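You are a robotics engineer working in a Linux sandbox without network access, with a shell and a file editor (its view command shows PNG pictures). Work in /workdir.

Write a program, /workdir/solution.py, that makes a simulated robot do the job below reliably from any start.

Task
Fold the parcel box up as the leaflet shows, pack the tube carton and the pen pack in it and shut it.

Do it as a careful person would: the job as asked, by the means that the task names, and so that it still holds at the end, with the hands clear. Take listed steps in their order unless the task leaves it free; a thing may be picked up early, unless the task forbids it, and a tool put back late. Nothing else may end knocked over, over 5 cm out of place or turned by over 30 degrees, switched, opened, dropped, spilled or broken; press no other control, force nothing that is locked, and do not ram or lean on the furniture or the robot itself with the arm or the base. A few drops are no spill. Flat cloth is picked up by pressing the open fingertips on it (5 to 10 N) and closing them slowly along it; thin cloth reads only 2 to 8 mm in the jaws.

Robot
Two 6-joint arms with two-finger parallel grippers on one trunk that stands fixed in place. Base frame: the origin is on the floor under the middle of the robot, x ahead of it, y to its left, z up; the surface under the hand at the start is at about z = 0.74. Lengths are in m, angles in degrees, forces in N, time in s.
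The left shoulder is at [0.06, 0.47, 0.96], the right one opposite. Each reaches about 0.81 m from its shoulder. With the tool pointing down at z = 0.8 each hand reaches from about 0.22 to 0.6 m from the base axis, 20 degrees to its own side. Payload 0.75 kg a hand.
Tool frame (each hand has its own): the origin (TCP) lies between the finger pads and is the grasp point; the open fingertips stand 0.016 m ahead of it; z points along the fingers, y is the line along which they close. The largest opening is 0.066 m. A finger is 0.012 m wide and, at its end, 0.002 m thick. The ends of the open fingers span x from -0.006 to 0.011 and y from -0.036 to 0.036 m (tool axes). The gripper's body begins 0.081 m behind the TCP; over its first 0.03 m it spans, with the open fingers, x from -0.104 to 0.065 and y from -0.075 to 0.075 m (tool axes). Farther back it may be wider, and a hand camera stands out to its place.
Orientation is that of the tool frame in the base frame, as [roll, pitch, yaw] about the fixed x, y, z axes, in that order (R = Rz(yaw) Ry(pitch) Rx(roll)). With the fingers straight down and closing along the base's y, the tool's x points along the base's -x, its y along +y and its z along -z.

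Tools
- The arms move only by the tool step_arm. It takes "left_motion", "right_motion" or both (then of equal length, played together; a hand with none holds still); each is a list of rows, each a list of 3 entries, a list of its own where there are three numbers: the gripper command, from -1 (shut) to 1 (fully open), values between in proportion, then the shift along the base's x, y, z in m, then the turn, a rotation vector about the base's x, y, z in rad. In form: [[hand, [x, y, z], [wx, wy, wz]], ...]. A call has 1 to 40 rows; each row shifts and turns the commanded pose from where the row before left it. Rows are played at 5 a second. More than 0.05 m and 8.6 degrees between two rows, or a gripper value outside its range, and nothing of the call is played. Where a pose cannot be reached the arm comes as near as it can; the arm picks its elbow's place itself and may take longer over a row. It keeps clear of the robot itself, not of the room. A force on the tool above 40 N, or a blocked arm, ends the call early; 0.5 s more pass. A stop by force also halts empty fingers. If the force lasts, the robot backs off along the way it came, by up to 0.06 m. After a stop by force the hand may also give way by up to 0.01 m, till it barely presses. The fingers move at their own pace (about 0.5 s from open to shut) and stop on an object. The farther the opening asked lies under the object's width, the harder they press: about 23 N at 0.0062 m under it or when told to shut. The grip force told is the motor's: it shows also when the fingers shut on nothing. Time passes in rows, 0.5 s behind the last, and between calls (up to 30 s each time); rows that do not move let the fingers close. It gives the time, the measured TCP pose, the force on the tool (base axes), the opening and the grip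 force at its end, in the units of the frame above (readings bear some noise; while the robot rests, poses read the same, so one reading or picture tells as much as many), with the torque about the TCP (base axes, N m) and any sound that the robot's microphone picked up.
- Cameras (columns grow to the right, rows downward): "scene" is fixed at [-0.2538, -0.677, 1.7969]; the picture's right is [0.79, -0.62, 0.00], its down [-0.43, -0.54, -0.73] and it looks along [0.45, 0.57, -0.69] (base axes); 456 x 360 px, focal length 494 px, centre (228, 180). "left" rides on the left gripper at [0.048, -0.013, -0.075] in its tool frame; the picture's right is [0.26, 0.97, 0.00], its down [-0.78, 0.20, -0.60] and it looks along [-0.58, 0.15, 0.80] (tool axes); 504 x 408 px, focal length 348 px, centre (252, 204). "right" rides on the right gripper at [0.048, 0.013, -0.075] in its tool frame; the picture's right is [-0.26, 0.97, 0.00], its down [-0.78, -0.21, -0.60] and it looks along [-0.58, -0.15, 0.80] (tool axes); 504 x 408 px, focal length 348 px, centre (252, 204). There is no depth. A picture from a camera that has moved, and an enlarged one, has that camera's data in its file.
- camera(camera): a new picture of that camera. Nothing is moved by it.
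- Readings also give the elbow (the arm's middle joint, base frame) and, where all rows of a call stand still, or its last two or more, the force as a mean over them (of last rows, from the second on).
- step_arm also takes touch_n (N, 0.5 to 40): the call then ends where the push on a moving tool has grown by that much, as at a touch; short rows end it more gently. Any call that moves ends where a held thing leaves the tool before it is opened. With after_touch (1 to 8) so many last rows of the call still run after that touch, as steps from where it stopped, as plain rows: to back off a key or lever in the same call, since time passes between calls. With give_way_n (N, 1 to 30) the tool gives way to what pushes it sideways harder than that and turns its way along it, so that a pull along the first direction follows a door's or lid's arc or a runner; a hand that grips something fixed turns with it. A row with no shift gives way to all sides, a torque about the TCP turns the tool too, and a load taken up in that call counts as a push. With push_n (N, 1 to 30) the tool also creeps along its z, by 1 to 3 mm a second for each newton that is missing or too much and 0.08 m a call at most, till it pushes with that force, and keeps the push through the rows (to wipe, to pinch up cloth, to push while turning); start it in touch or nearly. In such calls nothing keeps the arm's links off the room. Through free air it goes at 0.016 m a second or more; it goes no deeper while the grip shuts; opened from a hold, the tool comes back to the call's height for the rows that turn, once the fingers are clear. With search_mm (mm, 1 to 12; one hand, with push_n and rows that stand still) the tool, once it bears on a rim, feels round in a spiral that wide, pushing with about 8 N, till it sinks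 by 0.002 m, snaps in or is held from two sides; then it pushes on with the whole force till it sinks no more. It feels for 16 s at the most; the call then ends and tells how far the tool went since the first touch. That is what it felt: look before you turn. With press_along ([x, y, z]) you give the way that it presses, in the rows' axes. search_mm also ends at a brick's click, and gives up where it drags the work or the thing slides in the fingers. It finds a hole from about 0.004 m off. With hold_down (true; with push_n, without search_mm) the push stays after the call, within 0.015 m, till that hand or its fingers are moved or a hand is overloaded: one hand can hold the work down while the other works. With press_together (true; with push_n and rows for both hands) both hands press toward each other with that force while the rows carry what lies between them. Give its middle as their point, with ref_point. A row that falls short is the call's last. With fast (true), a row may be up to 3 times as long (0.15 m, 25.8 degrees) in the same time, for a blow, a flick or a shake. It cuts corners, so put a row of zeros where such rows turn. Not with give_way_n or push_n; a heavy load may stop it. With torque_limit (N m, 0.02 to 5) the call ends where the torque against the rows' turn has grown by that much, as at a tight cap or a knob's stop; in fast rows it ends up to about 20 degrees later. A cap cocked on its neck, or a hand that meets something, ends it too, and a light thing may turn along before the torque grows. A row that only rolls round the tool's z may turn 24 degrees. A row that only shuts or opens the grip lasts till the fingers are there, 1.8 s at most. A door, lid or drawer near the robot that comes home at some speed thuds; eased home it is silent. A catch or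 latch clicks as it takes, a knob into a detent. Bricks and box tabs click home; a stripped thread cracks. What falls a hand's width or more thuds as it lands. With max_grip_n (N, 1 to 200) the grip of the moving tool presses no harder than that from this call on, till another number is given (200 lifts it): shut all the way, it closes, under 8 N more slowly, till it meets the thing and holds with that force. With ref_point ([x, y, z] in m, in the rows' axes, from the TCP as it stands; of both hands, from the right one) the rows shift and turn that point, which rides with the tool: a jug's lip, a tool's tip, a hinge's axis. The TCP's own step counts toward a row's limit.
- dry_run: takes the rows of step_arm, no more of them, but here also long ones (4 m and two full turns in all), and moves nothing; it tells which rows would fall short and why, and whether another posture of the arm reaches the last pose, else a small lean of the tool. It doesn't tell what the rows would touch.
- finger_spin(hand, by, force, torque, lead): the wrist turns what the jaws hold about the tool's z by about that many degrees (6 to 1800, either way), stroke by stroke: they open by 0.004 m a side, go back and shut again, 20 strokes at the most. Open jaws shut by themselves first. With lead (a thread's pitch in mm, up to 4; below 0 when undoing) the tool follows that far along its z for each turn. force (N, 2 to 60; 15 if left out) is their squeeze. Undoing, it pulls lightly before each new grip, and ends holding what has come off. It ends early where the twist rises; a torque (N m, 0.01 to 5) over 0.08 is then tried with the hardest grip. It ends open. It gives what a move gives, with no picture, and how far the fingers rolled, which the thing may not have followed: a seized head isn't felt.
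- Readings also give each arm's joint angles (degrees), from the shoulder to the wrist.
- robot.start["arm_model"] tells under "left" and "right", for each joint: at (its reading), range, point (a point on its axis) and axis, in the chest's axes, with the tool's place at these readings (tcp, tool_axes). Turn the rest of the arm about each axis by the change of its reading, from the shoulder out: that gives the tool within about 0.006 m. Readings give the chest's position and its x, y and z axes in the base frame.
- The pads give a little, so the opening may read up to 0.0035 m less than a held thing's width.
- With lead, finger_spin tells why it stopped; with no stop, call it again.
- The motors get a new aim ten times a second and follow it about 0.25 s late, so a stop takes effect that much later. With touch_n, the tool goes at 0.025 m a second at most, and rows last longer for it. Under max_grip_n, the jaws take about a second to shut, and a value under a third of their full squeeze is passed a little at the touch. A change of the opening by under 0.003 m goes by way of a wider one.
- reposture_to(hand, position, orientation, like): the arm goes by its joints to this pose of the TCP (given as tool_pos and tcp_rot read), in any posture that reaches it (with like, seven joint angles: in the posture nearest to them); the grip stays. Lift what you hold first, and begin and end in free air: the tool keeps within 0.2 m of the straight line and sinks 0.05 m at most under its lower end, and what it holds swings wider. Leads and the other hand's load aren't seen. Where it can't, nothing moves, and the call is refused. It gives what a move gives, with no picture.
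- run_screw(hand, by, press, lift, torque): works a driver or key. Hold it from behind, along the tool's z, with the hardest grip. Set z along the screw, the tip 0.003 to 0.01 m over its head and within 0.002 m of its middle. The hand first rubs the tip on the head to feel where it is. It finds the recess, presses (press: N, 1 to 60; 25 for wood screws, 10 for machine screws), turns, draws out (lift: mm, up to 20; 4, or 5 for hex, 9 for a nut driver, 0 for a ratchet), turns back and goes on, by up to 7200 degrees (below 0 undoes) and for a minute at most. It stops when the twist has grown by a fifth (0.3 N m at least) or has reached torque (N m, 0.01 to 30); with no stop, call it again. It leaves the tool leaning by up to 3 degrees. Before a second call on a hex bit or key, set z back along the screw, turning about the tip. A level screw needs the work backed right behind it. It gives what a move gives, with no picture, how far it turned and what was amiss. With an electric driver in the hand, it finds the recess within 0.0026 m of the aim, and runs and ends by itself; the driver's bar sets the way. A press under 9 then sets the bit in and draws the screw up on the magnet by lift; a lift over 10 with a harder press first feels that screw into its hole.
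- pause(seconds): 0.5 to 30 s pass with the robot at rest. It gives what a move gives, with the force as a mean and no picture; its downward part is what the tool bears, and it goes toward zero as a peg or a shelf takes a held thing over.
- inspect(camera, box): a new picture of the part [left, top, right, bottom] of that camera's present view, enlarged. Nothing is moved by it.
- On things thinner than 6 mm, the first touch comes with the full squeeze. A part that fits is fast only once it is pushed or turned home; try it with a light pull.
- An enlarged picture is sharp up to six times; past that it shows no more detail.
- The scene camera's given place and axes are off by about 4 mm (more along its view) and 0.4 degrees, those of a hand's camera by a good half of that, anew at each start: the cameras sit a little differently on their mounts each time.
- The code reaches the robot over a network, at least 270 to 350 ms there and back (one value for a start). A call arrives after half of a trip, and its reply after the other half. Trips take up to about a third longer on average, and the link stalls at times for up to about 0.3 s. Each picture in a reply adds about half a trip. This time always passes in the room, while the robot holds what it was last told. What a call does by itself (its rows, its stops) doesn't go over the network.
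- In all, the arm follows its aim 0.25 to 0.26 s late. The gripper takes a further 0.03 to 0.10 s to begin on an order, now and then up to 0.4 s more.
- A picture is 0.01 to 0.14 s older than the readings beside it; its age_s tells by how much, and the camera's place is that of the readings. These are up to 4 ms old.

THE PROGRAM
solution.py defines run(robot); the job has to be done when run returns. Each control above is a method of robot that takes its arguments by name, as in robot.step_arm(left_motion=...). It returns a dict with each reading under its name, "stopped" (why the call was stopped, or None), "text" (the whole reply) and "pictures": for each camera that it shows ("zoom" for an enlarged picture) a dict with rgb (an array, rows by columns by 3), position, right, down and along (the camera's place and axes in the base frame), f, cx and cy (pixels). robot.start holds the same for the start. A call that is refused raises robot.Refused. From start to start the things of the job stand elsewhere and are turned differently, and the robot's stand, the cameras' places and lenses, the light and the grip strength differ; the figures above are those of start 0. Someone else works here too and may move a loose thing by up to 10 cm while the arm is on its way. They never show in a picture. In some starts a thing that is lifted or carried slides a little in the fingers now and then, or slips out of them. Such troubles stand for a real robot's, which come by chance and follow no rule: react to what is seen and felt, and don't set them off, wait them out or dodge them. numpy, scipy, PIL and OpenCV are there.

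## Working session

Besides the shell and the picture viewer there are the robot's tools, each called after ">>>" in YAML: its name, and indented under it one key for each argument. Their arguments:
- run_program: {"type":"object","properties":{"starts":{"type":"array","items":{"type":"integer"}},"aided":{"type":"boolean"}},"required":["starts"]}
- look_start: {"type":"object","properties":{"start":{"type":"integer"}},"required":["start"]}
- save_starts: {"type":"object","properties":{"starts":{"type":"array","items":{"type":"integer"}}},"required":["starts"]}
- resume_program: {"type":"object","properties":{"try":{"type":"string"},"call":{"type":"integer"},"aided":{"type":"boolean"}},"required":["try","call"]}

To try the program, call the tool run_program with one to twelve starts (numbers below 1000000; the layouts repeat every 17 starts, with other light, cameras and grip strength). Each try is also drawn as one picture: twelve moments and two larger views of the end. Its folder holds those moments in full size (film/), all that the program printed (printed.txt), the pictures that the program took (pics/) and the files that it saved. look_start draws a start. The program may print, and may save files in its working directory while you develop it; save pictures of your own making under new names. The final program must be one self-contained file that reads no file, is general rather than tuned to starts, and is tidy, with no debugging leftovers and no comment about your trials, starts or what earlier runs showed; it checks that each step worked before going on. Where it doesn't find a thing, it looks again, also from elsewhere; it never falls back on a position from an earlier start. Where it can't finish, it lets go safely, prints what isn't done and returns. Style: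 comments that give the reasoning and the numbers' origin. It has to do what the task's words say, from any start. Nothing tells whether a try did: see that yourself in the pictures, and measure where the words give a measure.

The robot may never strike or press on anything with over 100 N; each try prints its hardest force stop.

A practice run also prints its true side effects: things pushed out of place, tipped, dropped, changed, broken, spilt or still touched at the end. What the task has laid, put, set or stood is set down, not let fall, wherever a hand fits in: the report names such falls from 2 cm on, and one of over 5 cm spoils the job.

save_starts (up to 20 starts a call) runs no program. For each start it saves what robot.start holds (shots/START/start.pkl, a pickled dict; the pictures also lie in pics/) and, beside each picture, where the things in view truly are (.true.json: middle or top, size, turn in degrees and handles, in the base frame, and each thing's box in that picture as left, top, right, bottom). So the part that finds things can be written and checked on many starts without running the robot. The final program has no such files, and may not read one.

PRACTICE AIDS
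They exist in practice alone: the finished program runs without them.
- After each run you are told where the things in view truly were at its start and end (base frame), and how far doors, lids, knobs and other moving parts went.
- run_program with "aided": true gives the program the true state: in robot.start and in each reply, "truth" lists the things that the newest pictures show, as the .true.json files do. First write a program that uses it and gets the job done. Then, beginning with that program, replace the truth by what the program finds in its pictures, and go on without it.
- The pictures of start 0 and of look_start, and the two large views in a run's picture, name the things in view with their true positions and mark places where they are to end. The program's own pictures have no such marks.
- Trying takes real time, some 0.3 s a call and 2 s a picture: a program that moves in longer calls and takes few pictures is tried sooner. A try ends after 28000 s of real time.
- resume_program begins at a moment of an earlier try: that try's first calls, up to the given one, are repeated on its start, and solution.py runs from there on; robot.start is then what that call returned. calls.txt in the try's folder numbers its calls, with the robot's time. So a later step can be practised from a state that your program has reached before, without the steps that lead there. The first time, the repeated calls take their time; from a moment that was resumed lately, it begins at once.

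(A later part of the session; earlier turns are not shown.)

```bash
cd /workdir; cat src/box.py src/fold.py
```

```text
# ---------------------------------------------------------------------------
# The box
# ---------------------------------------------------------------------------

# The blank as measured in the cameras' pictures, in mm, in its own frame: the
# origin is on the table under the middle of the base, v points to the front
# wall and u to the side wall that is farther from the robot. Each panel has its
# parent, a point on its crease, the way it sticks out, and its outline.
CARD = 2.6


def _both(half):
    return half + [(-u, v) for u, v in reversed(half)]


PANELS = {
    "base": (None, None, None, _both([(91.3, 81.3), (91.3, -81.3)])),
    "front": ("base", (0, 81.3), (0, 1), _both([(92.8, 126.6), (92.8, 87), (91.3, 81.3)])),
    "top": ("front", (0, 126.6), (0, 1), _both([(88.7, 133.3), (88.7, 126.6)])),
    "inner": ("top", (0, 133.3), (0, 1), _both([(32, 176.5), (34, 179.4), (66, 179.4), (68, 176.5),
                                                (86, 176.5), (88.7, 133.3)])),
    "back": ("base", (0, -81.3), (0, -1), _both([(91.2, -81.3), (91.2, -127.5)])),
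    "lid": ("back", (0, -127.5), (0, -1), _both([(86.8, -127.5), (86.8, -279.5)])),
    "flap": ("lid", (0, -279.5), (0, -1), _both([(82.7, -279.5), (70.8, -317.1)])),
}
SIDE_NAME = {1: "far", -1: "near"}
for _s, _name in SIDE_NAME.items():
    for _part, _parent, _crease, _out, _outline in (
            ("side", "base", (91.3, 0), (1, 0), [(91.3, 78.5), (136.6, 78.5), (136.6, -79), (91.3, -79)]),
            ("front ear", _name + " side", (0, 78.5), (0, 1),
             [(94.5, 136.9), (124.5, 136.9), (134.7, 117), (134.7, 78.5), (94.5, 78.5)]),
            ("back ear", _name + " side", (0, -79), (0, -1),
             [(94.4, -79), (134.7, -79), (134.7, -111.2), (124.6, -131.2), (94.4, -131.2)]),
            ("wing", "lid", (86.8, 0), (1, 0),
             [(86.8, -133.5), (93.5, -135), (101.5, -140.5), (109, -148), (116.5, -159.5),
              (124.1, -174.5), (124.1, -259.7), (86.8, -273.8)])):
        PANELS[f"{_name} {_part}"] = (_parent, (_s * _crease[0], _crease[1]), (_s * _out[0], _out[1]),
                                      [(_s * u, v) for u, v in _outline][::_s])


class Box:
    """Where the blank lies and how far each crease is folded, in degrees."""

    def __init__(self, x, y, heading):
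        self.place = np.array([x, y, heading], float)   # heading: direction of v, in rad
        self.angle = {name: 0.0 for name in PANELS}

    def copy(self):
        other = Box(*self.place)
        other.angle = dict(self.angle)
        return other

    @property
    def flip(self):
        """1 if the front wall points to the robot's left, else -1; the work is then mirrored."""
        return 1 if math.sin(self.place[2]) > 0 else -1

    @property
    def axes(self):
        c, s = math.cos(self.place[2]), math.sin(self.place[2])
        return np.array([[s * self.flip, c, 0], [-c * self.flip, s, 0], [0, 0, 1]])

    def at(self, u, v, z):
        return np.r_[self.place[:2], TABLE] + self.axes @ [u, v, z] / 1000

    def along(self, u, v, z):
        return self.axes @ np.array([u, v, z], float)

    def local(self, point):
        return (point - np.r_[self.place[:2], TABLE]) @ self.axes * 1000

    def hand(self, lean_u, lean_v, camera):
        """Fingers down, the hand leaning toward +u and +v by so many degrees, its camera toward (u, v)."""
        up = self.along(math.tan(math.radians(lean_u)), math.tan(math.radians(lean_v)), 1)
        return tool_axes(-up, self.along(*camera, 0))

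    def frame(self, name):
        """(R, t): a point X of the flat blank is now at R X + t, in the box's frame."""
        parent, crease, out, _ = PANELS[name]
        if parent is None:
            return np.eye(3), np.zeros(3)
        R0, t0 = self.frame(parent)
        pivot = np.array([*crease, CARD / 2])
        a = math.radians(self.angle[name])
        R = rot_x(a * out[1]) if out[1] else rot_y(-a * out[0])
        return R0 @ R, R0 @ (pivot - R @ pivot) + t0

    def on(self, name, u, v, z=CARD / 2):
        """Where a point of the flat blank is now, in the base frame."""
        R, t = self.frame(name)
        return self.at(*(R @ [u, v, z] + t))

    def arc(self, name, angle, radius, along, gap=0.0):
        """A point `gap` mm off a panel's outer face, were the panel folded to `angle`.

        It lies `radius` from the crease, and at the flat blank's u or v = `along` on it.
        """
        parent, crease, out, _ = PANELS[name]
        R, t = self.frame(parent)
        pivot = np.array([along, crease[1], CARD / 2] if out[1] else [crease[0], along, CARD / 2])
        point = pivot + radius * (np.array([*out, 0]) * cos(angle) + UP * sin(angle))
        return self.at(*(R @ point + t)) - self.normal(name, angle) * (CARD / 2 + gap) / 1000

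    def normal(self, name, angle):
        """The way to push a panel that stands at `angle` to fold it farther."""
        parent, _, out, _ = PANELS[name]
        return self.axes @ self.frame(parent)[0] @ (UP * cos(angle) - np.array([*out, 0]) * sin(angle))


# ---------------------------------------------------------------------------
# Folding
# ---------------------------------------------------------------------------

NO_PUSH = np.zeros(3)
HOLD_N = 18
PARK = {"left": np.array([0.25, 0.50, 0.98]), "right": np.array([0.25, -0.45, 0.98])}
DOWN = tool_axes(-UP, np.array([-1.0, 0, 0]))


def rest_angle(most):
    """Where a crease comes to rest after it was folded to `most` degrees (measured on the card)."""
    return max(0.69 * most - 14, 0)


class Folder:
    """The moves that fold the blank. One hand holds it down while the other works."""

    def __init__(self, rig, box):
        self.rig, self.box = rig, box

    def hand(self, side):
        """The hand at the front wall's end (1) or at the lid's end (-1) of the blank."""
        return self.rig.arms["left" if side * self.box.flip > 0 else "right"]

    def park(self, *arms):
        self.rig.travel({arm: Way(PARK[arm.name], DOWN) for arm in arms}, 0.12, within=0.02)

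    def press(self, arm, u, v, force=HOLD_N):
        """From just above, set the shut fingertips on the card and bear down."""
        self.rig.move({arm: [Way(self.box.at(u, v, CARD + 5)), Way(push=-force * UP), Way(rows=2)]}, 0.004)

    def release(self, arm):
        """Stop bearing down and lift the fingertips clear."""
        self.rig.move({arm: [Way(push=NO_PUSH), Way(arm.aimed_tip() + 0.012 * UP)]}, 0.01)

    def grip_ear(self, s):
        """Prise up a front ear by friction on its cut end, and grip it once it stands."""
        box, rig = self.box, self.rig
        arm, holder = self.hand(1), self.hand(-1)
        ear, out, hold = SIDE_NAME[s] + " front ear", box.along(0, 1, 0), (46 if s > 0 else -58, -25)

        def at(angle, radius=58):
            return box.arc(ear, angle, radius, 109 * s) + 0.0017 * UP

        rig.travel({arm: Way(at(0, 68) + 0.01 * UP, box.hand(0, 10, (-1, 0)), 0.045, finger=out),
                    holder: Way(box.at(*hold, 16), box.hand(0, -42, (-1, 0)), 0)}, 0.08)
        self.press(holder, *hold)
        rig.move({arm: [Way(at(0, 63), finger=out), Way(push=-6 * UP)]}, 0.003)
        rig.move({arm: [Way(push=-5 * out - 6 * UP), Way(at(0), finger=out),
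                        Way(push=-14 * out - 6 * UP, rows=3), Way(push=-14 * out, rows=3)],
                  holder: [Way(rows=3), Way(push=7 * out - HOLD_N * UP, rows=4)]}, 0.003)
        self.tell("pushed", arm, holder)
        rig.move({arm: [Way(at(angle), finger=out, push=force * box.normal(ear, angle + 90) + 2.5 * box.normal(ear, angle))
                        for angle, force in ((14, 14), (28, 13), (40, 11), (50, 8))]}, 0.002)
        self.tell("prised", arm)
        rig.move({arm: [Way(at(50, 66), finger=out, push=NO_PUSH), Way(box.at(109 * s, 146, 30), finger=out),
                        Way(box.at(109 * s, 146, 7), finger=out)], holder: Way(push=-HOLD_N * UP, rows=4)}, 0.008)
        self.tell("rest", arm)
        box.angle[ear] = 88
        rig.move({arm: [Way(box.at(109 * s, 130, 9), finger=out)]
                       + [Way(at(angle) - 0.018 * UP, finger=out, push=-2 * out) for angle in (40, 55)]
                       + [Way(box.on(ear, 109 * s, 119), box.hand(0, 0, (-1, 0)))]}, 0.005)
        self.tell("centred", arm)
        rig.move({arm: [Way(opening=0, push=NO_PUSH, rows=1), Way(rows=3)]})
        self.tell("gripped", arm)
        if arm.width < 0.001:
            raise Trouble("the ear is not in the jaws")

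    def pull_side(self, s):
        """Tip a side wall up by its gripped ear, so that it keeps a bend."""
        box, rig = self.box, self.rig
        arm, holder = self.hand(1), self.hand(-1)
        name, ear = SIDE_NAME[s] + " side", SIDE_NAME[s] + " front ear"

        def at(angle, force):
            box.angle[name] = angle
            return Way(box.on(ear, 109 * s, 119), box.hand(-0.8 * angle * s, 0, (-1, 0)), push=force * box.normal(name, angle + 30))

        rig.move({arm: [at(angle, 4) for angle in (15, 30, 45, 60)],
                  holder: Way(push=box.along(2 * s, 0, -HOLD_N), rows=4)}, 0.004)
        self.tell("pulled", arm, holder)
        rig.move({arm: [at(30, 0), Way(opening=0.045, rows=1), Way(rows=2), Way(box.at(80 * s, 85, 75))],
                  holder: Way(push=-HOLD_N * UP, rows=4)}, 0.008)
        self.tell("let go", arm)
        box.angle[name], box.angle[ear] = 25, 48

    def straighten_ear(self, arm, s):
        """With the side wall upright against the outer finger, sweep its front ear back with the inner one."""
        box = self.box
        out = box.along(s, 0, 0)

        def rolled(angle):
            outer = box.along(s * cos(angle), -sin(angle), 0)
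            R = box.hand(0, 0, (-sin(angle), -s * cos(angle)))
            return Way(box.at(s * (93 + 10 * sin(angle)), 66, 31), R, 0.045, -8 * out, finger=outer)

        self.rig.move({arm: rolled(0)}, 0.003)
        self.tell("upright", arm)
        self.rig.move({arm: [rolled(angle) for angle in (15, 30, 45, 60, 75, 92)] + [Way(rows=2)]}, 0.003)
        self.tell("straight", arm)
        self.rig.move({arm: [rolled(angle) for angle in range(60, -1, -15)]}, 0.006)
        self.tell("straight", arm)

    def fold_over(self, arm, name, along, length, most):
        """Fold an upright panel on to `most` degrees and let it spring back."""
        box, rig = self.box, self.rig
        inward = box.normal(name, 90)
        out = -inward

        def at(angle):
            return box.arc(name, angle, 0.73 * length, along) + 0.0017 * UP

        rig.move({arm: [Way(at(angle), finger=out, push=7 * box.normal(name, angle), opening=0.025)
                        for angle in np.linspace(90, most, 7)] + [Way(rows=2)]}, 0.004)
        rig.pause(10)
        self.tell("over", arm)
        box.angle[name] = rest_angle(most - 10)
        rig.move({arm: [Way(at(angle), finger=out, push=NO_PUSH) for angle in np.linspace(most, 70, 7)]
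                       + [Way(at(70) + 0.04 * UP, finger=out)]}, 0.01)
        self.tell("up", arm)

    def drag(self, x, y, heading):
        """Slide the blank to a new place under the open fingertips of one hand."""
        box, rig = self.box, self.rig
        goal = box.copy()
        goal.place = np.array([x, y, heading])
        arm = self.hand(1)
        rig.travel({arm: Way(box.at(0, 40, 16), box.hand(0, 0, (-1, 0)), 0.06)}, 0.08)
        rig.move({arm: [Way(box.at(0, 40, CARD + 3)), Way(push=-8 * UP), Way(rows=2)]}, 0.004)
        self.tell("on", arm)
        friction = 3.5 * unit(goal.at(0, 40, 0) - box.at(0, 40, 0))
        rig.move({arm: [Way(push=friction - 8 * UP), Way(goal.at(0, 40, CARD + 3), goal.hand(0, 0, (-1, 0))),
                        Way(push=-8 * UP, rows=2)]}, 0.008)
        self.tell("dragged", arm)
        rig.move({arm: [Way(push=NO_PUSH), Way(goal.at(0, 40, 30))]}, 0.01)
        box.place = goal.place

    def fold_side(self, s):
        box, rig = self.box, self.rig
        name = SIDE_NAME[s] + " side"
        arm, holder = self.hand(1), self.hand(-1)
        out = box.along(s, 0, 0)
        self.grip_ear(s)
        self.pull_side(s)
        self.hold(holder, -30 * s, 0, force=HOLD_N)
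        rig.travel({arm: Way(box.at(144 * s, 60, 8), box.hand(8 * s, 0, (0, -s)), 0.06, finger=out)}, 0.075, within=0.002)
        rig.move({arm: [Way(box.arc(name, angle, 45, 60) - 0.012 * UP, finger=out, push=-force * out)
                        for angle, force in ((25, 2), (45, 5), (60, 7), (75, 7))]}, 0.005)
        self.tell("75", arm)
        self.straighten_ear(arm, s)
        self.fold_over(arm, name, 62, 45, 147)
        self.release(holder)

    def fold_ears(self, end):
        """Grip each ear at the front (1) or the back (-1), turn it in past square and let it spring back."""
        box, rig = self.box, self.rig
        arm, holder = self.hand(end), self.hand(-end)
        hold, radius = (0, -50 * end), 39 if end > 0 else 34
        for s in (-1, 1):
            name = f"{SIDE_NAME[s]} {'front' if end > 0 else 'back'} ear"
            box.angle[SIDE_NAME[s] + " side"] = 86

            def at(angle, opening=None, force=0.0):
                R = box.hand(0, 6 * end, (-sin(angle), s * end * cos(angle)))
                return Way(box.arc(name, angle, radius, 113 * s, -CARD / 2), R, opening, force * box.normal(name, angle))

            plans = {arm: at(-10, 0.05)}
            if s < 0:
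                plans[holder] = Way(box.at(*hold, 16), box.hand(0, -40 * end, (-1, 0)), 0)
            rig.travel(plans, 0.07, within=0.002)
            if s < 0:
                self.press(holder, *hold)
            rig.move({arm: [Way(opening=0, rows=1), Way(rows=2)]
                           + [at(angle, force=2) for angle in np.linspace(0, 143, 12)] + [Way(rows=2)]}, 0.008)
            rig.pause(3)
            self.tell(name, arm)
            box.angle[name] = 85
            rig.move({arm: [at(angle) for angle in np.linspace(130, 85, 4)]
                           + [Way(opening=0.03, rows=1), Way(rows=2), Way(at(85).point + 0.045 * UP)]}, 0.014)
            self.tell(name, arm)
        self.release(holder)

    def bend_front(self):
        """Lift the blank by its near wall, lay a finger under the front wall and give that a bend."""
        box, rig = self.box, self.rig
        arm, holder = self.hand(1), self.hand(-1)
        out = box.along(0, 1, 0)
        grip = box.arc("near side", box.angle["near side"], 22, 0, -CARD / 2)
        rig.travel({holder: Way(grip, box.hand(0, -15, (0, -1)), 0.05),
                    arm: Way(box.at(-35, 195, 10), box.hand(0, 54, (-1, 0)), WIDEST, finger=out)}, 0.08)
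        self.tell("there", holder, arm)
        rig.move({holder: [Way(opening=0, rows=1), Way(rows=3), Way(grip + 0.036 * UP)]}, 0.008)
        self.tell("lifted", holder, arm)
        self.snap("lifted")
        rig.move({arm: [Way(box.at(-35, 195, 8), finger=out), Way(box.at(-35, 157, 8), finger=out)]}, 0.008)
        rig.move({holder: [Way(grip + 0.006 * UP), Way(opening=0.04, rows=1), Way(rows=3), Way(grip + 0.04 * UP)]}, 0.008)
        self.tell("down", holder, arm)
        self.snap("down")

    def hold(self, holder, u, v, lean=-42, force=13):
        """Set the holding hand down at (u, v), or move it there."""
        box, rig = self.box, self.rig
        if holder.push.any():
            rig.move({holder: [Way(push=NO_PUSH), Way(holder.aimed_tip() + 0.012 * UP),
                               Way(box.at(u, v, 18), box.hand(0, lean, (-1, 0)))]}, 0.015)
            rig.settle(holder, within=0.002)
        else:
            near = np.linalg.norm(holder.tip() - box.at(u, v, 18)) < 0.03
            rig.travel({holder: Way(box.at(u, v, 18), box.hand(0, lean, (-1, 0)), 0)}, 0.018 if near else 0.08, within=0.002)
        self.press(holder, u, v, force)

    def curl_front(self):
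        """With the front wall on the table, crease its top and the inner wall into a hook."""
        box, rig = self.box, self.rig
        arm, holder = self.hand(1), self.hand(-1)
        out = box.along(0, 1, 0)

        def at(roll, radius=36, u=0):
            return box.arc("top", roll, radius, u, np.interp(roll, [0, 90, 180], [1, 4, 7]))

        self.hold(holder, 0, 113)
        self.tell("held", holder, arm)
        rig.move({arm: [Way(at(roll, 36, -35), finger=out, push=8 * box.normal("top", roll)) for roll in range(15, 76, 15)]}, 0.004)
        self.tell("roll 75", arm)
        rig.move({arm: [Way(at(30, 36, -35), finger=out, push=NO_PUSH), Way(at(20, 85, -35), finger=out),
                        Way(at(15, 70), box.hand(0, 42, (-1, 0)), 0)]}, 0.012)
        rig.settle(arm, within=0.002)
        self.tell("rest", arm)
        rig.move({arm: [Way(at(15))] + [Way(at(roll), push=8 * box.normal("top", roll)) for roll in np.linspace(40, 110, 6)] + [Way(rows=3)]}, 0.005)
        self.tell("roll 110", arm, holder)
        rig.move({arm: [Way(at(roll), push=NO_PUSH) for roll in (80, 45)] + [Way(box.at(0, 185, 28))]}, 0.01)
        self.tell("rest", arm)
        box.angle["top"] = 52

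    def lift_hook(self):
        """Grip the hook and raise it, so that the front wall keeps a bend and a finger fits under it."""
        box, rig = self.box, self.rig
        arm, hook = self.hand(1), box.angle["top"]

        def grip(front, radius, opening=None):
            box.angle["front"] = front
            lean = max(90 - hook - front, 0)
            return Way(box.arc("top", 90 - lean - front, radius, 0, -CARD / 2), box.hand(0, lean, (-1, 0)), opening)

        rig.travel({arm: grip(0, 65, 0.032)}, 0.09)
        rig.move({arm: [grip(0, 24), Way(opening=0, rows=1), Way(rows=3)] + [grip(front, 24) for front in (10, 20, 30, 40, 48, 56)]}, 0.006)
        self.tell("gripped", arm)
        rig.move({arm: [grip(40, 24), grip(24, 24), Way(opening=0.032, rows=1), Way(rows=3), grip(24, 70)]}, 0.01)
        self.tell("let go", arm)
        box.angle["front"] = 18

    def lock_front(self):
        box, rig = self.box, self.rig
        arm, holder = self.hand(1), self.hand(-1)
        out = box.along(0, 1, 0)
        hook = box.angle["top"]
        rig.move({arm: [Way(box.at(0, 185, 75)), Way(box.at(0, 175, 60), box.hand(0, 55, (-1, 0)), 0.05, finger=-out),
                        Way(box.arc("top", hook, 36, 0, 14), finger=-out)]}, 0.01)
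        rig.settle(arm)

        def hooked(front, roll):
            """Where the inner fingertip meets the inner wall, and the way that it pushes."""
            box.angle["front"], box.angle["top"] = front, min(roll - 5, 95)
            inner = roll - box.angle["top"]
            return box.arc("inner", inner, 31, 0), box.normal("inner", inner)

        ways = []
        for front, roll, force in ((20, 58, 0), (32, 78, 4), (45, 100, 7)):
            point, normal = hooked(front, roll)
            ways.append(Way(point, finger=-out, push=force * normal))
        rig.move({arm: ways}, 0.004)
        self.tell("hooked", arm, holder)

        def claw(front, roll, lean, squeeze):
            (point, down), across = hooked(front, roll), box.along(0, cos(lean), -sin(lean))
            normal = box.normal("front", front)
            width = ((box.arc("front", front, 0, 0) - point) @ normal) / (across @ normal)
            push = np.interp(roll, [hook, 100], [0, 6]) * down + np.interp(roll, [hook, 100, 180], [4, 1, 8]) * normal
            return Way(point + width * across, box.hand(0, lean, (-1, 0)), width - squeeze, push, finger=out)

        for front, roll, lean, squeeze in ((47, 100, 56, 0), (56, 88, 56, 0), (66, 76, 56, 0), (78, 70, 51, 0), (79, 85, 37, 0), (80, 100, 22, 0), (87, 98, 17, 0), (88, 112, 8, 0), (89, 125, 2, 0.001), (90, 140, -3, 0.002),
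                                           (90, 155, -6, 0.003), (90, 168, -6, 0.004), (90, 180, -6, 0.004)):
            if roll == 125:
                rig.move({holder: [Way(push=NO_PUSH), Way(box.at(0, -10, 14)), Way(box.at(0, -80, 70))]}, 0.015)
            rig.move({arm: claw(front, roll, lean, squeeze)}, 0.003)
            self.tell(f"{front}/{roll} O{box.local(arm.tip(out))[1:]}", arm)
            if roll == 140:
                self.snap(f"roll {roll}")
        rig.move({arm: [Way(opening=0, push=NO_PUSH, rows=1), Way(rows=5)]})
        self.tell("pinched", arm)
        box.angle["inner"] = 90
        start = arm.aimed_tip()
        box.angle.update(top=90, front=90)
        for depth in range(4, 17, 2):
            rig.move({arm: [Way(start - depth / 1000 * UP, push=-1.3 * depth * UP), Way(rows=2)]}, 0.002)
            if "click" in rig.reply["text"] or arm.force[2] > 31:
                break
        rig.move({arm: [Way(start, push=NO_PUSH, rows=2), Way(rows=2), Way(opening=0.03, rows=1), Way(rows=2),
                        Way(box.at(0, 78, 70))]}, 0.01)
        self.tell("let go", arm)

    def slide(self, x, y, heading):
        """Grip the locked front wall and slide the box to a new place."""
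        box, rig = self.box, self.rig
        arm = self.hand(1)
        rig.travel({arm: Way(box.at(0, 78, 24), box.hand(0, 0, (-1, 0)), 0.04), self.hand(-1): Way(box.at(0, -420, 150), box.hand(0, -45, (-1, 0)))}, 0.09, within=0.002)
        box.place = np.array([x, y, heading])
        rig.move({arm: [Way(opening=0, rows=1), Way(rows=3), Way(box.at(0, 78, 24), box.hand(0, 0, (-1, 0)))]}, 0.012)
        self.tell("slid", arm)

    def bend_back(self):
        """With the front wall in the jaws, tilt the box, get under the lid and give the back wall a bend."""
        box, rig = self.box, self.rig
        arm, holder = self.hand(-1), self.hand(1)
        out = box.along(0, -1, 0)
        rig.travel({arm: Way(box.at(0, -335, 9), box.hand(0, -54, (-1, 0)), WIDEST, finger=out)}, 0.08, within=0.002)
        rig.move({holder: [Way(box.at(0, 81, 25), box.hand(0, 6, (-1, 0)), rows=4), Way(rows=2)]})
        self.tell("tilted", holder, arm)
        self.snap("tilted")
        rig.move({arm: Way(box.at(0, -294, 9), finger=out)}, 0.008)
        rig.move({holder: [Way(box.at(0, 78, 24), box.hand(0, 0, (-1, 0)), rows=3), Way(opening=0.04, rows=1), Way(rows=2)]})
        self.hold(holder, 0, -40, 10)
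        self.tell("held", holder, arm)
        rig.move({arm: [Way(box.arc("back", angle, 205, 0), finger=out, push=2 * box.normal("back", angle))
                        for angle in range(8, 41, 8)] + [Way(rows=3)]}, 0.01)
        self.tell("bent", holder, arm)
        self.snap("bent")
        rig.move({arm: [Way(box.arc("back", 20, 205, 0), finger=out, push=NO_PUSH),
                        Way(box.at(0, -290, 20), finger=out), Way(box.at(0, -335, 20), finger=out)]}, 0.015)
        box.angle["back"] = 9
        self.release(holder)
        self.tell("rest", holder, arm)

    def fold_tuck(self, name, s):
        """Fold a wing (s = 1 or -1) or the flap (s = 0) of the hovering lid well past square."""
        box, rig = self.box, self.rig
        arm, holder = self.hand(-1), self.hand(1)
        out, hold = box.along(0, -1, 0), (20 * s, -205)
        outside, under, along = ((121 * s, -290), (121 * s, -246), -243) if s else ((0, -335), (0, -302), 0)

        def at(angle, radius, gap, force, lean=None):
            return Way(box.arc(name, angle, radius, along, gap), lean and box.hand(0, -lean, (-1, 0)),
                       push=force * box.normal(name, angle), finger=out)

        rig.travel({arm: Way(box.at(*outside, 9), box.hand(0, -54, (-1, 0)), WIDEST, finger=out),
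                    holder: Way(box.on("lid", *hold, 15), box.hand(0, 25, (-1, 0)), 0)}, 0.1, within=0.002)
        rig.move({arm: Way(box.at(*under, 9), finger=out)}, 0.01)
        rest, above = {part: box.angle[part] for part in ("back", "lid")}, holder.aimed_tip()
        box.angle.update(back=0, lid=0)
        rig.move({holder: [Way(box.at(*hold, CARD + 5)), Way(push=-18 * UP), Way(rows=2)]}, 0.005)
        self.tell("flat", holder, arm)
        gap = 8 if s else 0
        rig.move({arm: [at(angle, 23, gap, 7) for angle in (45, 65, 85)] + [Way(rows=2)]}, 0.003)
        self.tell("85", holder, arm)
        rig.move({arm: [at(60, 25, gap + 6, 0), at(30, 45, 6, 0), at(30, 50, 6, 0, 45), Way(opening=0, finger=out, rows=4), Way(rows=2)]}, 0.008)
        self.tell("shut", holder, arm)
        rig.move({arm: [at(40, 25, 3 + gap, 0)] + [at(angle, 23, 2 + gap * sin(angle), 7) for angle in (60, 80, 100, 120 if s else 132)]}, 0.004)
        self.tell("120", holder, arm)
        if s:
            rig.move({arm: [at(angle, 25, 2 + gap * sin(angle), 7) for angle in (140, 156)] + [Way(rows=2)]}, 0.004)
            rig.pause(5)
        self.tell("over", holder, arm)
        rig.move({arm: [at(angle, 26, 4 + gap * sin(angle), 0) for angle in ((135, 110, 85) if s else (110, 85, 60))]
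                       + [Way(box.at(110 * s, -270 if s else -305, 50)), Way(box.at(110 * s, -315, 70))]}, 0.01)
        rig.move({holder: [Way(push=NO_PUSH), Way(above)]}, 0.01)
        box.angle.update(rest)
        box.angle[name] = 100 if s else 68
        self.tell("up", holder, arm)

    def steady(self):
        """Grip the near wall at its front end, with the hand leaning out of the lid's way."""
        box, rig = self.box, self.rig
        holder = self.hand(1)
        rig.travel({holder: Way(box.at(-91.3, 27, 35), box.hand(0, 49, (0, 1)), 0.04)}, 0.09, within=0.002)
        rig.move({holder: [Way(opening=0, rows=1), Way(rows=3), Way(push=-10 * UP), Way(rows=2)]})
        self.tell("steady", holder)

    def unsteady(self):
        box = self.box
        self.rig.move({self.hand(1): [Way(push=NO_PUSH), Way(opening=0.025, rows=1), Way(rows=2), Way(box.at(-91.3, 120, 100))]}, 0.015)

    def raise_back(self):
        box, rig = self.box, self.rig
        arm, holder = self.hand(-1), self.hand(1)
        out = box.along(0, -1, 0)
        self.steady()
        rig.travel({arm: Way(box.at(0, -335, 35), box.hand(0, -54, (-1, 0)), WIDEST, finger=out)}, 0.1, within=0.002)
        rig.move({arm: [Way(box.at(0, -292, 10), finger=out), Way(box.at(0, -260, 10), finger=out)]}, 0.01)

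        def at(back, lid, gap=0):
            box.angle.update(back=back, lid=lid)
            return Way(box.arc("lid", lid, 128, 0, gap), finger=out)

        rig.move({arm: [at(*way) for way in ((15, 8), (30, 20), (45, 25), (60, 25), (75, 25), (90, 25))] + [Way(rows=3)]}, 0.012)
        self.tell("back up", arm, holder)
        rig.move({arm: [at(75, 15), at(55, 10), at(38, 8, 15), Way(at(38, 8, 15).point + 0.06 * out + 0.045 * UP, finger=out)]}, 0.015)
        box.angle.update(back=40, lid=8)
        self.tell("rest", arm, holder)
        self.unsteady()

    def shut(self):
        box, rig = self.box, self.rig
        arm, tucker = self.hand(-1), self.hand(1)
        out = box.along(0, 1, 0)
        self.steady()

        def at(back, lid, lean=45, gap=0):
            box.angle.update(back=back, lid=lid)
            return Way(box.arc("lid", lid, 100, 0, gap), box.hand(0, -lean, (-1, 0)), 0)

        near = at(box.angle["back"], box.angle["lid"], 72, 15)
        rig.travel({arm: Way(near.point - 0.09 * near.R[:, 2], near.R, 0)}, 0.1, within=0.003)
        rig.move({arm: [near, at(48, 16, 72), at(62, 20, 65), at(76, 22, 58), at(90, 26, 50), at(90, 38), at(90, 49)]}, 0.008)
        self.tell("46", arm, tucker)
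        self.unsteady()
        rig.move({arm: [at(90, 55), at(90, 64)]}, 0.005)
        self.tell("66", arm)
        self.snap("66")

        def claw(lid, flap, gap=0.0, force=None):
            box.angle.update(back=88, lid=lid)
            return Way(box.arc("flap", flap, 25, 0, gap), box.hand(0, 25, (-1, 0)), 0.038,
                       None if force is None else force * box.normal("flap", 100), finger=out)

        rig.travel({tucker: claw(54, 65, 4)}, 0.15, within=0.003)
        rig.move({tucker: [claw(71, 65, 2), Way(rows=2)]}, 0.006)
        rig.settle(tucker)
        self.tell("taken", arm, tucker)
        rig.move({arm: [Way(box.at(0, -20, 110)), Way(box.at(0, -105, 75)), Way(box.at(0, -98, 38))]}, 0.015)
        rig.settle(arm)
        self.tell("behind", arm, tucker)
        rig.move({arm: [Way(box.at(0, -83, 38)), Way(rows=2)]}, 0.004)
        self.tell("backstop", arm, tucker)
        rig.move({tucker: [claw(70, 85, 0, 2), claw(71, 105, 0, 3), Way(rows=2)], arm: Way(push=3 * out, rows=5)}, 0.003)
        self.tell("flap in", arm, tucker)
        rig.insist({arm: out, tucker: -out}, 8)
        self.tell(f"insist {arm.push} {tucker.push}", arm, tucker)
        for lid in (76, 80):
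            rig.move({tucker: [claw(lid, 105), Way(rows=2)]}, 0.003)
            self.tell(f"lid {lid}", arm, tucker)
        self.snap("tucked")
        rig.move({tucker: [Way(push=NO_PUSH), Way(tucker.aimed_tip() + box.along(0, 0.012, 0.002)), Way(rows=2)],
                  arm: Way(push=NO_PUSH, rows=4)}, 0.004)
        self.tell("eased", arm, tucker)
        rig.move({tucker: [Way(box.at(0, 85, 100)), Way(box.at(0, 55, 100), box.hand(0, 20, (-1, 0)), 0)]}, 0.01)
        self.tell("free", arm, tucker)
        rig.move({tucker: [Way(box.at(0, 55, 70)), Way(box.at(0, 55, 49), push=-3 * UP), Way(rows=3)]}, 0.004)
        self.tell("home", arm, tucker)
        rig.move({tucker: [Way(push=NO_PUSH), Way(box.at(0, 55, 90))]}, 0.008)
        self.tell("top off", arm, tucker)
        rig.move({arm: [Way(push=NO_PUSH), Way(box.at(0, -120, 50))]}, 0.008)
        box.angle.update(back=88, lid=92, flap=85)
        self.tell("back off", arm, tucker)
```

```bash
cd /workdir; cat src/sight.py src/calib.py
```

```text
# ---------------------------------------------------------------------------
# Seeing
# ---------------------------------------------------------------------------

CARD_TINT = 0.22    # (red - blue) / (red + blue) of the card; the table has 0
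CARD_HUE = 0.6      # (green - blue) / (red - blue) of the card; yellow has 0.8, red 0


def sample(image, pixels):
    """The image's values at the pixels; nan outside it."""
    pixels = np.asarray(pixels, np.float32)
    values = cv2.remap(image, pixels.reshape(-1, pixels.shape[-2], 2), None, cv2.INTER_LINEAR, borderValue=math.nan)
    return values.reshape(pixels.shape[:-1] + image.shape[2:])


def camera_axes(picture):
    return Rotation.from_matrix(np.stack([picture[k] for k in ("right", "down", "along")], 1)).as_matrix()


def table_grey(views):
    """The table's colour in a camera's pictures: the commonest tint there that is nearly grey."""
    spots = grid(np.arange(0.3, 0.55, 0.005), np.arange(-0.5, 0.5, 0.005), [TABLE])
    rgb = np.vstack([sample(view.rgb * view.arm.grey * view.open[..., None], view.project(spots)) for view in views])
    rgb = rgb[rgb.min(1) > 0]
    tint = np.log(rgb[:, 0] / rgb[:, 2])
    counts, bounds = np.histogram(tint, 25, (-0.25, 0.25))
    grey = np.median(rgb[np.abs(tint - bounds[counts.argmax()] - 0.01) < 0.03], 0)
    return grey / grey.mean()


def grid(xs, ys, zs):
    return np.stack(np.meshgrid(xs, ys, zs), -1).reshape(-1, 3)


class View:
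    """A picture of a hand camera: where it was taken, what is card in it and what the hands hide."""

    def __init__(self, arm, picture):
        self.arm, self.q, self.picture = arm, arm.q.copy(), picture
        self.read_p, self.read_R = np.array(picture["position"]), camera_axes(picture)
        self.f, self.centre = picture["f"], np.array([picture["cx"], picture["cy"]]) - 0.5
        self.develop()

    def develop(self):
        rgb = cv2.GaussianBlur((self.picture["rgb"] / self.arm.grey).astype(np.float32), (0, 0), 0.7)
        # The exposure changes; table and card are about equally light and fill most of a picture.
        self.rgb = rgb / np.float32(np.percentile(rgb.mean(2), 75))
        red, green, blue = cv2.split(self.rgb)
        self.light = (red + green + blue) / 3
        self.tint = (red - blue) / np.maximum(red + blue, 1.1) / CARD_TINT
        # The hands are black: under half as light as the table, and not tinted like shaded card.
        dark = ((self.light < 0.5) & (self.tint < 0.35)).astype(np.uint8)
        hidden = cv2.dilate(cv2.morphologyEx(dark, cv2.MORPH_OPEN, np.ones((7, 7), np.uint8)), np.ones((7, 7), np.uint8))
        self.open = np.where(hidden, np.nan, 1).astype(np.float32)
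        card = (np.abs(self.tint - 1.3) < 0.9) & (np.abs(green - blue - CARD_HUE * (red - blue)) < 0.17 * (red - blue))
        self.vote = np.where(hidden, 0, 2 * card - 1).astype(np.float32)    # card 1, hidden 0, anything else -1
        self.tint *= self.open

    def pose(self, errors=None):
        """The camera's true position and axes, given the arm's six joint offsets and six mounting errors."""
        errors = np.r_[self.arm.offsets, self.arm.mount] if errors is None else errors
        p0, R0 = forward(self.arm.name, self.q)
        p1, R1 = forward(self.arm.name, self.q + errors[:6])
        R = R1 @ R0.T @ self.read_R
        return p1 + R1 @ R0.T @ (self.read_p - p0) + R @ errors[6:9], R @ turn(errors[9:])

    def project(self, points, pose=None):
        p, R = pose or self.pose()
        ahead = (points - p) @ R
        return self.centre + self.f * ahead[..., :2] / np.maximum(ahead[..., 2:], 0.005)

    def outline(self, faces, pose):
        """Which pixels a body made of these polygons covers."""
        mask = np.zeros(self.light.shape, np.uint8)
        for face in faces:
            cv2.fillPoly(mask, [np.clip(self.project(face, pose) * 8, -4e4, 4e4).round().astype(np.int32)], 1, shift=3)
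        return mask.astype(np.float32)


class Slab:
    """A flat prism: a panel of the box, or a pack. Lengths in mm."""

    def __init__(self, outline, heights, spacing=5.0):
        self.corners = np.array([np.c_[outline, np.zeros(len(outline)) + z] for z in heights])
        sides = np.roll(self.corners, -1, 1) - self.corners
        lengths = np.linalg.norm(sides[0], axis=1)
        # Samples along the edges of both faces, each a pair of points 1 mm apart.
        self.edges = np.stack([self.corners[:, i, None] + sides[:, i, None] * ((k + 0.5) / count + np.c_[[0, 1]] / length)
                               for i, length in enumerate(lengths)
                               for count in [int(length / spacing + 0.2)] for k in range(count)], 1)
        self.cut = np.zeros(self.edges.shape[1], bool)

    def depth_of(self, points):
        """How far points lie inside the outline."""
        outline = self.corners[0, :, :2].astype(np.float32)
        return np.array([cv2.pointPolygonTest(outline, (float(u), float(v)), True) for u, v in points[:, :2]])


SLABS = {name: Slab(panel[3], (0, CARD)) for name, panel in PANELS.items()}
for _slab in SLABS.values():
    _slab.cut = np.all([other.depth_of(_slab.edges[0, :, 0]) < -0.3 for other in SLABS.values() if other is not _slab], 0)


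class Body:
    """Slabs placed in the base frame, given as (slab, R, t): a slab's point X is at R X + t."""

    def __init__(self, parts):
        self.parts = parts
        # Indexed by the face (lower or upper), the sample, and its two points.
        self.edges = np.concatenate([slab.edges @ R.T + t for slab, R, t in parts], 1)
        self.cut = np.concatenate([slab.cut for slab, _, _ in parts])

    @classmethod
    def of(cls, box):
        origin, axes = box.at(0, 0, 0), box.axes / 1000
        return cls([(SLABS[name], axes @ R, origin + axes @ t) for name in PANELS for R, t in [box.frame(name)]])

    def faces(self):
        for slab, R, t in self.parts:
            low, high = slab.corners @ R.T + t
            yield from [low, high] + [np.array([low[i - 1], low[i], high[i], high[i - 1]]) for i in range(len(low))]


def find_edges(view, pose, body, feature, reach):
    """Match the samples on a body's outline to where `feature` falls from 1 to 0 in the picture.

    Gives the samples' indices, their outward normals in the picture and where
    along these the edge lies (nan where none was found), in pixels.
    """
    pixels = view.project(body.edges, pose)
    at, way = pixels[:, :, 0], pixels[:, :, 1] - pixels[:, :, 0]
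    normal = way[..., ::-1] * [1, -1] / (np.linalg.norm(way, axis=-1, keepdims=True) + 1e-9)
    mask = view.outline(body.faces(), pose)
    left, right = sample(mask, at + 1.5 * normal), sample(mask, at - 1.5 * normal)
    normal *= np.sign(right - left)[..., None]
    clear = np.isfinite(sample(feature, at + 3 * normal) + sample(feature, at - 3 * normal))
    outer = (np.abs(left - right) > 0.9) & clear & (sample(mask, at + 5 * normal) == 0)
    index = np.flatnonzero(outer.any(0))
    face = outer[:, index].argmax(0)
    normal = normal[face, index]
    # Where a dark cut edge is in sight, the card's colour ends halfway across it.
    lower, upper = body.edges[:, index, 0]
    which = np.array([face, np.where(body.cut[index], ((pose[0] - upper) * (upper - lower)).sum(1) > 0, face)]), index
    if not len(index):
        return which, normal, np.zeros(0)
    at = at[which].mean(0)
    steps = np.arange(-reach - 2, reach + 2.1, 0.5)
    line = at[:, None] + normal[:, None] * steps[:, None]
    values = np.clip(sample(feature, line), -0.2, 1.2)
    fall = np.nan_to_num(values[:, :-6] - values[:, 6:])
    best = (np.minimum(fall, 0.6) + 0.2 * fall) * np.exp(-0.7 * (steps[3:-3] / reach) ** 2)
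    rows, best = np.arange(len(index))[:, None], best.argmax(1)[:, None]
    near = np.clip(best + np.arange(-4, 5), 0, fall.shape[1] - 1)
    weights = np.maximum(fall[rows, near], 0) ** 3 + 1e-9
    found = (weights * steps[3:-3][near]).sum(1) / weights.sum(1)
    return which, normal, np.where(fall[rows, best][:, 0] > 0.35, (at * normal).sum(1) + found, np.nan)


class Fit:
    """Moves a model till its outline lies on the edges in the pictures.

    `model(x)` gives a Body and the camera pose for each view; x starts at zero
    and is held there by its standard deviations `spread`.
    """

    def __init__(self, views, features, model, spread, reaches=(24, 24, 16, 10, 6, 4, 3)):
        self.x, prior = np.zeros(len(spread)), np.diag(1 / np.square(spread))
        for reach in reaches:
            body, poses = model(self.x)
            matches = [find_edges(view, pose, body, feature, reach) for view, pose, feature in zip(views, poses, features)]

            def misses(x):
                body, poses = model(x)
                points = body.edges[:, :, 0]
                return np.concatenate([(view.project(points[which].mean(0), pose) * normal).sum(1) - found
                                       for view, pose, (which, normal, found) in zip(views, poses, matches)])

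            miss, start = misses(self.x), self.x
            slope = np.stack([misses(self.x + step) - miss for step in np.diag(spread) * 1e-3], 1) / spread * 1e3
            slope, first, scale = slope[~np.isnan(miss)], miss[~np.isnan(miss)], max(reach / 4, 0.8)
            for _ in range(8):
                left = first + slope @ (self.x - start)
                # Neighbouring samples err alike, so each counts as a ninth.
                weight = 1 / (1 + (left / scale) ** 2) ** 2 / (3 * scale) ** 2
                self.information = slope.T @ (slope * weight[:, None])
                self.x = self.x - np.linalg.solve(self.information + prior, slope.T @ (weight * left) + prior @ self.x)
        self.doubt = np.sqrt(np.diag(np.linalg.inv(self.information + prior)))
        self.matched = int((np.abs(left) < 1.5).sum())
        self.share = self.matched / max(len(miss), 1)


def search(views, box, places):
    """Of the given (x, y, heading), those where the box covers card and has bare table round it, best first."""
    body, origin, axes = Body.of(box), box.at(0, 0, 0), box.axes
    spots = grid(np.arange(-120, 121, 24), np.arange(-300, 181, 24), [CARD / 2])
    inside = (np.vstack([spots[slab.depth_of(spots) > 0] @ R.T + t for slab, R, t in body.parts]) - origin) @ axes
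    shadow = np.zeros((200, 200), np.uint8)       # the footprint, at 5 mm a pixel
    for face in body.faces():
        cv2.fillPoly(shadow, [(((face - origin) @ axes)[:, :2] * 200 + 100).astype(np.int32)], 1)
    rim = max(cv2.findContours(cv2.dilate(shadow, np.ones((7, 7), np.uint8)), cv2.RETR_EXTERNAL, cv2.CHAIN_APPROX_NONE)[0], key=len)[::4, 0]
    points = np.vstack([inside, np.c_[(rim - 100) / 200, np.zeros(len(rim))]]).astype(np.float32)
    weights = np.r_[np.full(len(inside), 1 / len(inside)), np.full(len(rim), -1 / len(rim))]
    maps = [cv2.blur(view.vote, (9, 9)) for view in views]
    scores = np.zeros(len(places))
    for heading in np.unique(places[:, 2]):
        rows = places[:, 2] == heading
        there = (points @ Box(0, 0, heading).axes.T)[None] + np.c_[places[rows, :2], np.full(rows.sum(), TABLE)][:, None]
        for view, image in zip(views, maps):
            scores[rows] += np.nan_to_num(sample(image, view.project(there))) @ weights
    return places[np.argsort(-scores)]


def from_above(view, xs, ys, height):
    """The picture laid on a level plane `height` above the table: rows along x, columns along y."""
    spots = np.stack(np.meshgrid(xs, ys, [TABLE + height], indexing="ij"), -1)[:, :, 0]
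    pixels = view.project(spots)
    return sample(view.rgb, pixels), sample(view.open, pixels)


def lines_across(views, xs, ys):
    """For each x, how strongly the colour changes there all along y: high at the table's edge."""
    changes = []
    for view in views:
        rgb = from_above(view, xs, ys, 0)[0]
        changes.append(np.abs(np.roll(rgb, 2, 0) - np.roll(rgb, -2, 0)).sum(2))
    changes = np.hstack(changes)
    changes[[0, 1, -2, -1]] = np.nan
    return np.array([np.median(row[np.isfinite(row)]) if np.isfinite(row).sum() > 40 else 0 for row in changes])


class Pack:
    """A thing to be packed: its size in mm, its print, and where it was seen last.

    The print is a list of rectangles (x0, x1, y0, y1) with their colour relative to the table's.
    """

    def __init__(self, name, size, colour, patches):
        self.name, self.size = name, np.array(size) / 1000
        self.patches = [((-size[0] / 2, size[0] / 2, -size[1] / 2, size[1] / 2), colour)] + patches
        self.centre, self.yaw = None, None

    def painted(self, yaw, step):
        """The pack from above on bare table, at `step` metres a pixel."""
        half = round((np.linalg.norm(self.size[:2]) / 2 + 0.004) / step)
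        across = np.arange(-half, half + 1) * step * 1000
        x = across[:, None] * math.cos(yaw) + across * math.sin(yaw)
        y = across * math.cos(yaw) - across[:, None] * math.sin(yaw)
        image = np.full(x.shape + (3,), 0.9, np.float32)
        for (x0, x1, y0, y1), colour in self.patches:
            depth = np.minimum(np.minimum(x - x0, x1 - x), np.minimum(y - y0, y1 - y))
            image += np.clip(depth / max(step * 1000, 1.5) + 0.5, 0, 1)[..., None] * (colour - image)
        return image

    def match(self, views, centre, reach, yaws, step, floor):
        """The best match of the print within `reach` (x, y) of `centre`: its score up to 1, place and yaw."""
        rim = len(self.painted(0, step)) // 2
        xs, ys = (middle + step * np.arange(-n - rim, n + rim + 1) for middle, n in zip(centre, (np.array(reach) / step).astype(int)))
        layers = [from_above(view, xs, ys, floor + self.size[2]) for view in views]
        seen = sum(np.nan_to_num(clear) for _, clear in layers)
        image = (sum(np.nan_to_num(rgb * clear[..., None]) for rgb, clear in layers) + 0.009) / (seen[..., None] + 0.01)
        # Shadows and glare change the lightness, so the hues count twice as much.
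        weigh = np.float32(np.eye(3) - 1 / 6)
        best = (-1, centre, 0)
        for yaw in yaws:
            scores = cv2.matchTemplate(image @ weigh, self.painted(yaw, step) @ weigh, cv2.TM_CCOEFF_NORMED)
            i, j = np.unravel_index(scores.argmax(), scores.shape)
            best = max(best, (scores[i, j], np.array([xs[i + rim], ys[j + rim]]), yaw), key=lambda each: each[0])
        return best

    def find(self, views, centre, reach, floor=0.0):
        """Look for the pack in the pictures, and note where it lies if it is there."""
        _, centre, yaw = self.match(views, centre, reach, np.radians(np.arange(0, 360, 8)), 0.003, floor)
        self.score, centre, yaw = self.match(views, centre, (0.008, 0.008), yaw + np.radians(np.arange(-8, 9)), 0.0008, floor)
        if self.score > 0.5:
            self.centre, self.yaw = centre, yaw
        return self.score > 0.5


def packs():
    """The tube carton and the pen pack, with their prints as the cameras show them."""
    yellow, red, blue = (1.3, 1.2, 0.2), (1.2, 0.3, 0.28), (0.3, 0.38, 1.05)
    return [Pack("tube carton", (85, 55, 19), (1.3, 1.3, 1.3),
                 [((-35.5, -13.5, -22, -8), yellow), ((-11, 11, -22, -8), red), ((13.5, 35.5, -22, -8), blue)]),
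            Pack("pen pack", (142, 40, 18), red,
                 [((17, 64, 6.5, 13), (0.3, 0.25, 0.25)), ((17, 64, -3.2, 3.2), yellow), ((17, 64, -13, -6.5), (0.55, 0.6, 1.2))])]

# The last 22 mm of a finger as the hand cameras show it: its outline in the tool's x and -z,
# and how far its inner and its outer face lie from the pad's plane there, in mm.
FINGER = Slab([(-1.55, -16), (8.15, -16), (14.15, 14), (-12.1, 14)], ([0, 0, 3, 3], [2.45, 2.45, 15.9, 15.9]), 0.7)
FINGER.edges = FINGER.edges[:, FINGER.edges[0, :, 0, 1] < 6]
FINGER.cut = FINGER.cut[:FINGER.edges.shape[1]]
OPEN_FINGERS = Body([(FINGER, np.array([[1, 0, 0], [0, 0, s], [0, -1, 0]]) / 1000, np.array([0, s * WIDEST / 2, 0])) for s in (1, -1)])
OFFSET_SPREAD = np.radians([0.8, 0.5, 0.5, 1.5, 1.5, 3])     # how far the joints read wrong


class Eyes:
    """The hand cameras, and how the arms that carry them read wrong."""

    def __init__(self, rig):
        self.rig, self.sightings, self.mounts = rig, [], {}

    def views(self, *arms):
        return [View(arm, self.rig.picture(arm.name)) for arm in arms or self.rig.arms.values()]

    def vantage(self, arm, aim, lean, camera, distance):
        """A waypoint from which the camera has `aim` in the free upper part of its picture.

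        `lean` (degrees) and `camera` are given ahead and toward the arm's own side.
        """
        own = np.array([1, np.sign(SHOULDER[arm.name][1]), 1])
        R = tool_axes(-own * np.r_[np.tan(np.radians(lean)), 1], own * np.r_[camera, 0])
        ray = R @ arm.camera_R @ unit([0, -0.33, 1])
        return Way(arm.reachable(aim - ray * distance + R @ ([0, 0, TIP] - arm.camera_p), R), R, WIDEST)

    def check_mount(self, arm, views):
        """How the camera sits on its mount, from where the open fingers are in its pictures."""
        views = [view for view in views if view.arm is arm]
        spread = np.array([0.0015, 0.0015, 0.0027] + [0.0026] * 3)

        def model(x):
            return OPEN_FINGERS, [(arm.camera_p + arm.camera_R @ x[:3], arm.camera_R @ turn(x[3:]))] * len(views)

        fit = Fit(views, [(0.9 - view.light) / 0.55 for view in views], model, spread, (20, 20, 14, 10, 5, 3))
        # The finger's shape is good to 0.3 mm, however many pictures show it.
        doubt = np.linalg.inv(fit.information + np.diag(spread ** -2)) + np.diag([0.0003 ** 2] * 3 + [0] * 3)
        self.mounts[arm] = fit.x, np.linalg.cholesky(np.linalg.inv(doubt)).T
        arm.mount = fit.x

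    def sight(self, view, box, spread):
        """Where a camera stood relative to the flat blank, from the blank's outline in its picture."""
        (p, R), body = view.pose(), Body.of(box)
        fit = Fit([view], [view.tint], lambda x: (body, [(p + x[:3], turn(x[3:]) @ R)]),
                  np.repeat(spread, 3), (30, 30, 20, 20, 12, 8, 5, 3, 3))
        # The play in the joints leaves about 0.4 mm and 0.1 degrees that no offset explains.
        doubt = np.linalg.inv(fit.information + np.eye(6)) + np.diag(np.repeat([0.0004, 0.002], 3) ** 2)
        fit.view, fit.box, fit.pose = view, box.copy(), (p + fit.x[:3], turn(fit.x[3:]) @ R)
        fit.weight = np.linalg.cholesky(np.linalg.inv(doubt)).T
        return fit

    def calibrate(self, box):
        """Solve for the arms' errors and the blank's place that explain all sightings best."""
        arms = list(self.rig.arms.values())

        def misses(x):
            out = [(x[24:] - box.place) / 0.1]
            for arm, errors in zip(arms, x[:24].reshape(2, 12)):
                mount, weight = self.mounts[arm]
                out += [errors[:6] / OFFSET_SPREAD, weight @ (errors[6:] - mount)]
            for fit in self.sightings:
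                p, R = fit.view.pose(x[12 * arms.index(fit.view.arm):][:12])
                back = rot_z(fit.box.place[2] - x[26])
                p = back @ (p - np.r_[x[24:26], 0]) + np.r_[fit.box.place[:2], 0]
                out.append(fit.weight @ np.r_[p - fit.pose[0], turn_vector(back @ R @ fit.pose[1].T)])
            return np.concatenate(out)

        start = np.concatenate([np.r_[arm.offsets, arm.mount] for arm in arms] + [box.place])
        result = least_squares(misses, start, loss="soft_l1", f_scale=2, x_scale=0.01)
        for arm, errors in zip(arms, result.x[:24].reshape(2, 12)):
            arm.correct(errors[:6], errors[6:])
        box.place = result.x[24:]
        return np.linalg.norm(result.fun[27:].reshape(-1, 6), axis=1)

    def find_blank(self, views):
        """The flat blank, from survey pictures. Its two ends are much alike, so both ways round are tried."""
        places = search(views, Box(0, 0, 1), grid(np.arange(0.2, 0.6, 0.02), np.arange(-0.36, 0.37, 0.02), np.radians(np.arange(-175, 180, 10))))
        tries = []
        for place in places[0], places[np.cos(places[:, 2] - places[0, 2]) < 0][0]:
            steps = np.linspace(-0.03, 0.03, 9)
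            box = Box(*search(views, Box(*place), place + grid(steps, steps, 8 * steps))[0])
            fits = [fit for fit in (self.sight(view, box, (0.02, 0.06)) for view in views) if fit.matched > 40 and fit.share > 0.7]
            tries.append((sum(fit.matched for fit in fits), box, fits))
        _, box, self.sightings = max(tries, key=lambda each: each[0])
        return box

    def survey(self, x, y, *arms):
        """Pictures from high up of the table round (x, y) on the left and (x, -y) on the right."""
        arms = arms or self.rig.arms.values()
        self.rig.travel({arm: self.vantage(arm, np.array([x, math.copysign(y, SHOULDER[arm.name][1]), TABLE]), (15, 0), (-1, 0), 0.42)
                         for arm in arms}, 0.2, within=1)
        return self.views(*arms)

    def start_up(self):
        """Find the blank and calibrate both arms on it. Gives the blank and the survey's pictures."""
        arms = self.rig.arms.values()
        views = []
        for x, ys in (0.3, (0.4, 0.16)), (0.4, (0.3, 0.14)):
            for y in ys:
                views += self.survey(x, y)
            for arm in arms:
                arm.grey = table_grey([view for view in views if view.arm is arm])
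            for view in views:
                view.develop()
            box = self.find_blank(views)
            if self.sightings:
                break
        else:
            raise Trouble("the flat blank is not in sight")
        for arm in arms:
            self.check_mount(arm, views)
        self.calibrate(box)
        # Leans and rolls like those of the work, so that each joint's offset shows.
        for lean, camera, distance, reach in (((20, 10), (-1, 0), 0.24, 190), ((0, 0), (0, 1), 0.2, 160), ((-20, 0), (0, 1), 0.2, 160),
                                              ((0, 45), (0, 1), 0.33, 160), ((20, 30), (1, 1), 0.33, 160),
                                              ((0, 45), (0, -1), 0.26, 160), ((0, 45), (-1, 0), 0.22, 200)):
            plans = {}
            for arm in arms:
                aim = box.at(0, np.sign(SHOULDER[arm.name][1]) * box.flip * reach - 65, 0)
                way = self.vantage(arm, aim, lean, camera, distance)
                way.point[0] = np.clip(way.point[0], 0.27, 0.47)    # between the robot's platform and the leaflet
                if inverse(arm.name, way.point - TIP * way.R[:, 2], way.R) is not None:
                    plans[arm] = way
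            if plans:
                self.rig.travel(plans, 0.1, within=1)
                fits = [self.sight(view, box, (0.008, 0.025)) for view in self.views(*plans)]
                self.sightings += [fit for fit in fits if fit.matched > 25 and fit.share > 0.7]
                misses = self.calibrate(box)
        print("calibration", len(misses), np.round(misses, 1), [np.degrees(arm.offsets).round(1) for arm in arms])
        return box, views

    def fit_box(self, views, box, panels, spread):
        """Fit the box's place and the angles of `panels` to the pictures."""
        box, poses = box.copy(), [view.pose() for view in views]

        def cover(name, angle):
            box.angle[name] = angle
            faces = list(Body.of(box).faces())
            return sum((view.outline(faces, pose) * view.vote).sum() for view, pose in zip(views, poses))

        # A fold that failed is too far off for the edges to be matched: first try each one all round.
        for name in panels:
            meant = box.angle[name]
            box.angle[name] = max([meant, *range(0, 121, 12)], key=lambda angle: cover(name, angle) + 150 * (angle == meant))

        def moved(x):
            other = box.copy()
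            other.place = box.place + x[:3]
            other.angle.update({name: box.angle[name] + change for name, change in zip(panels, x[3:])})
            return other

        fit = Fit(views, [view.tint for view in views], lambda x: (Body.of(moved(x)), poses), np.r_[spread, [10] * len(panels)])
        fit.box = moved(fit.x)
        return fit
```

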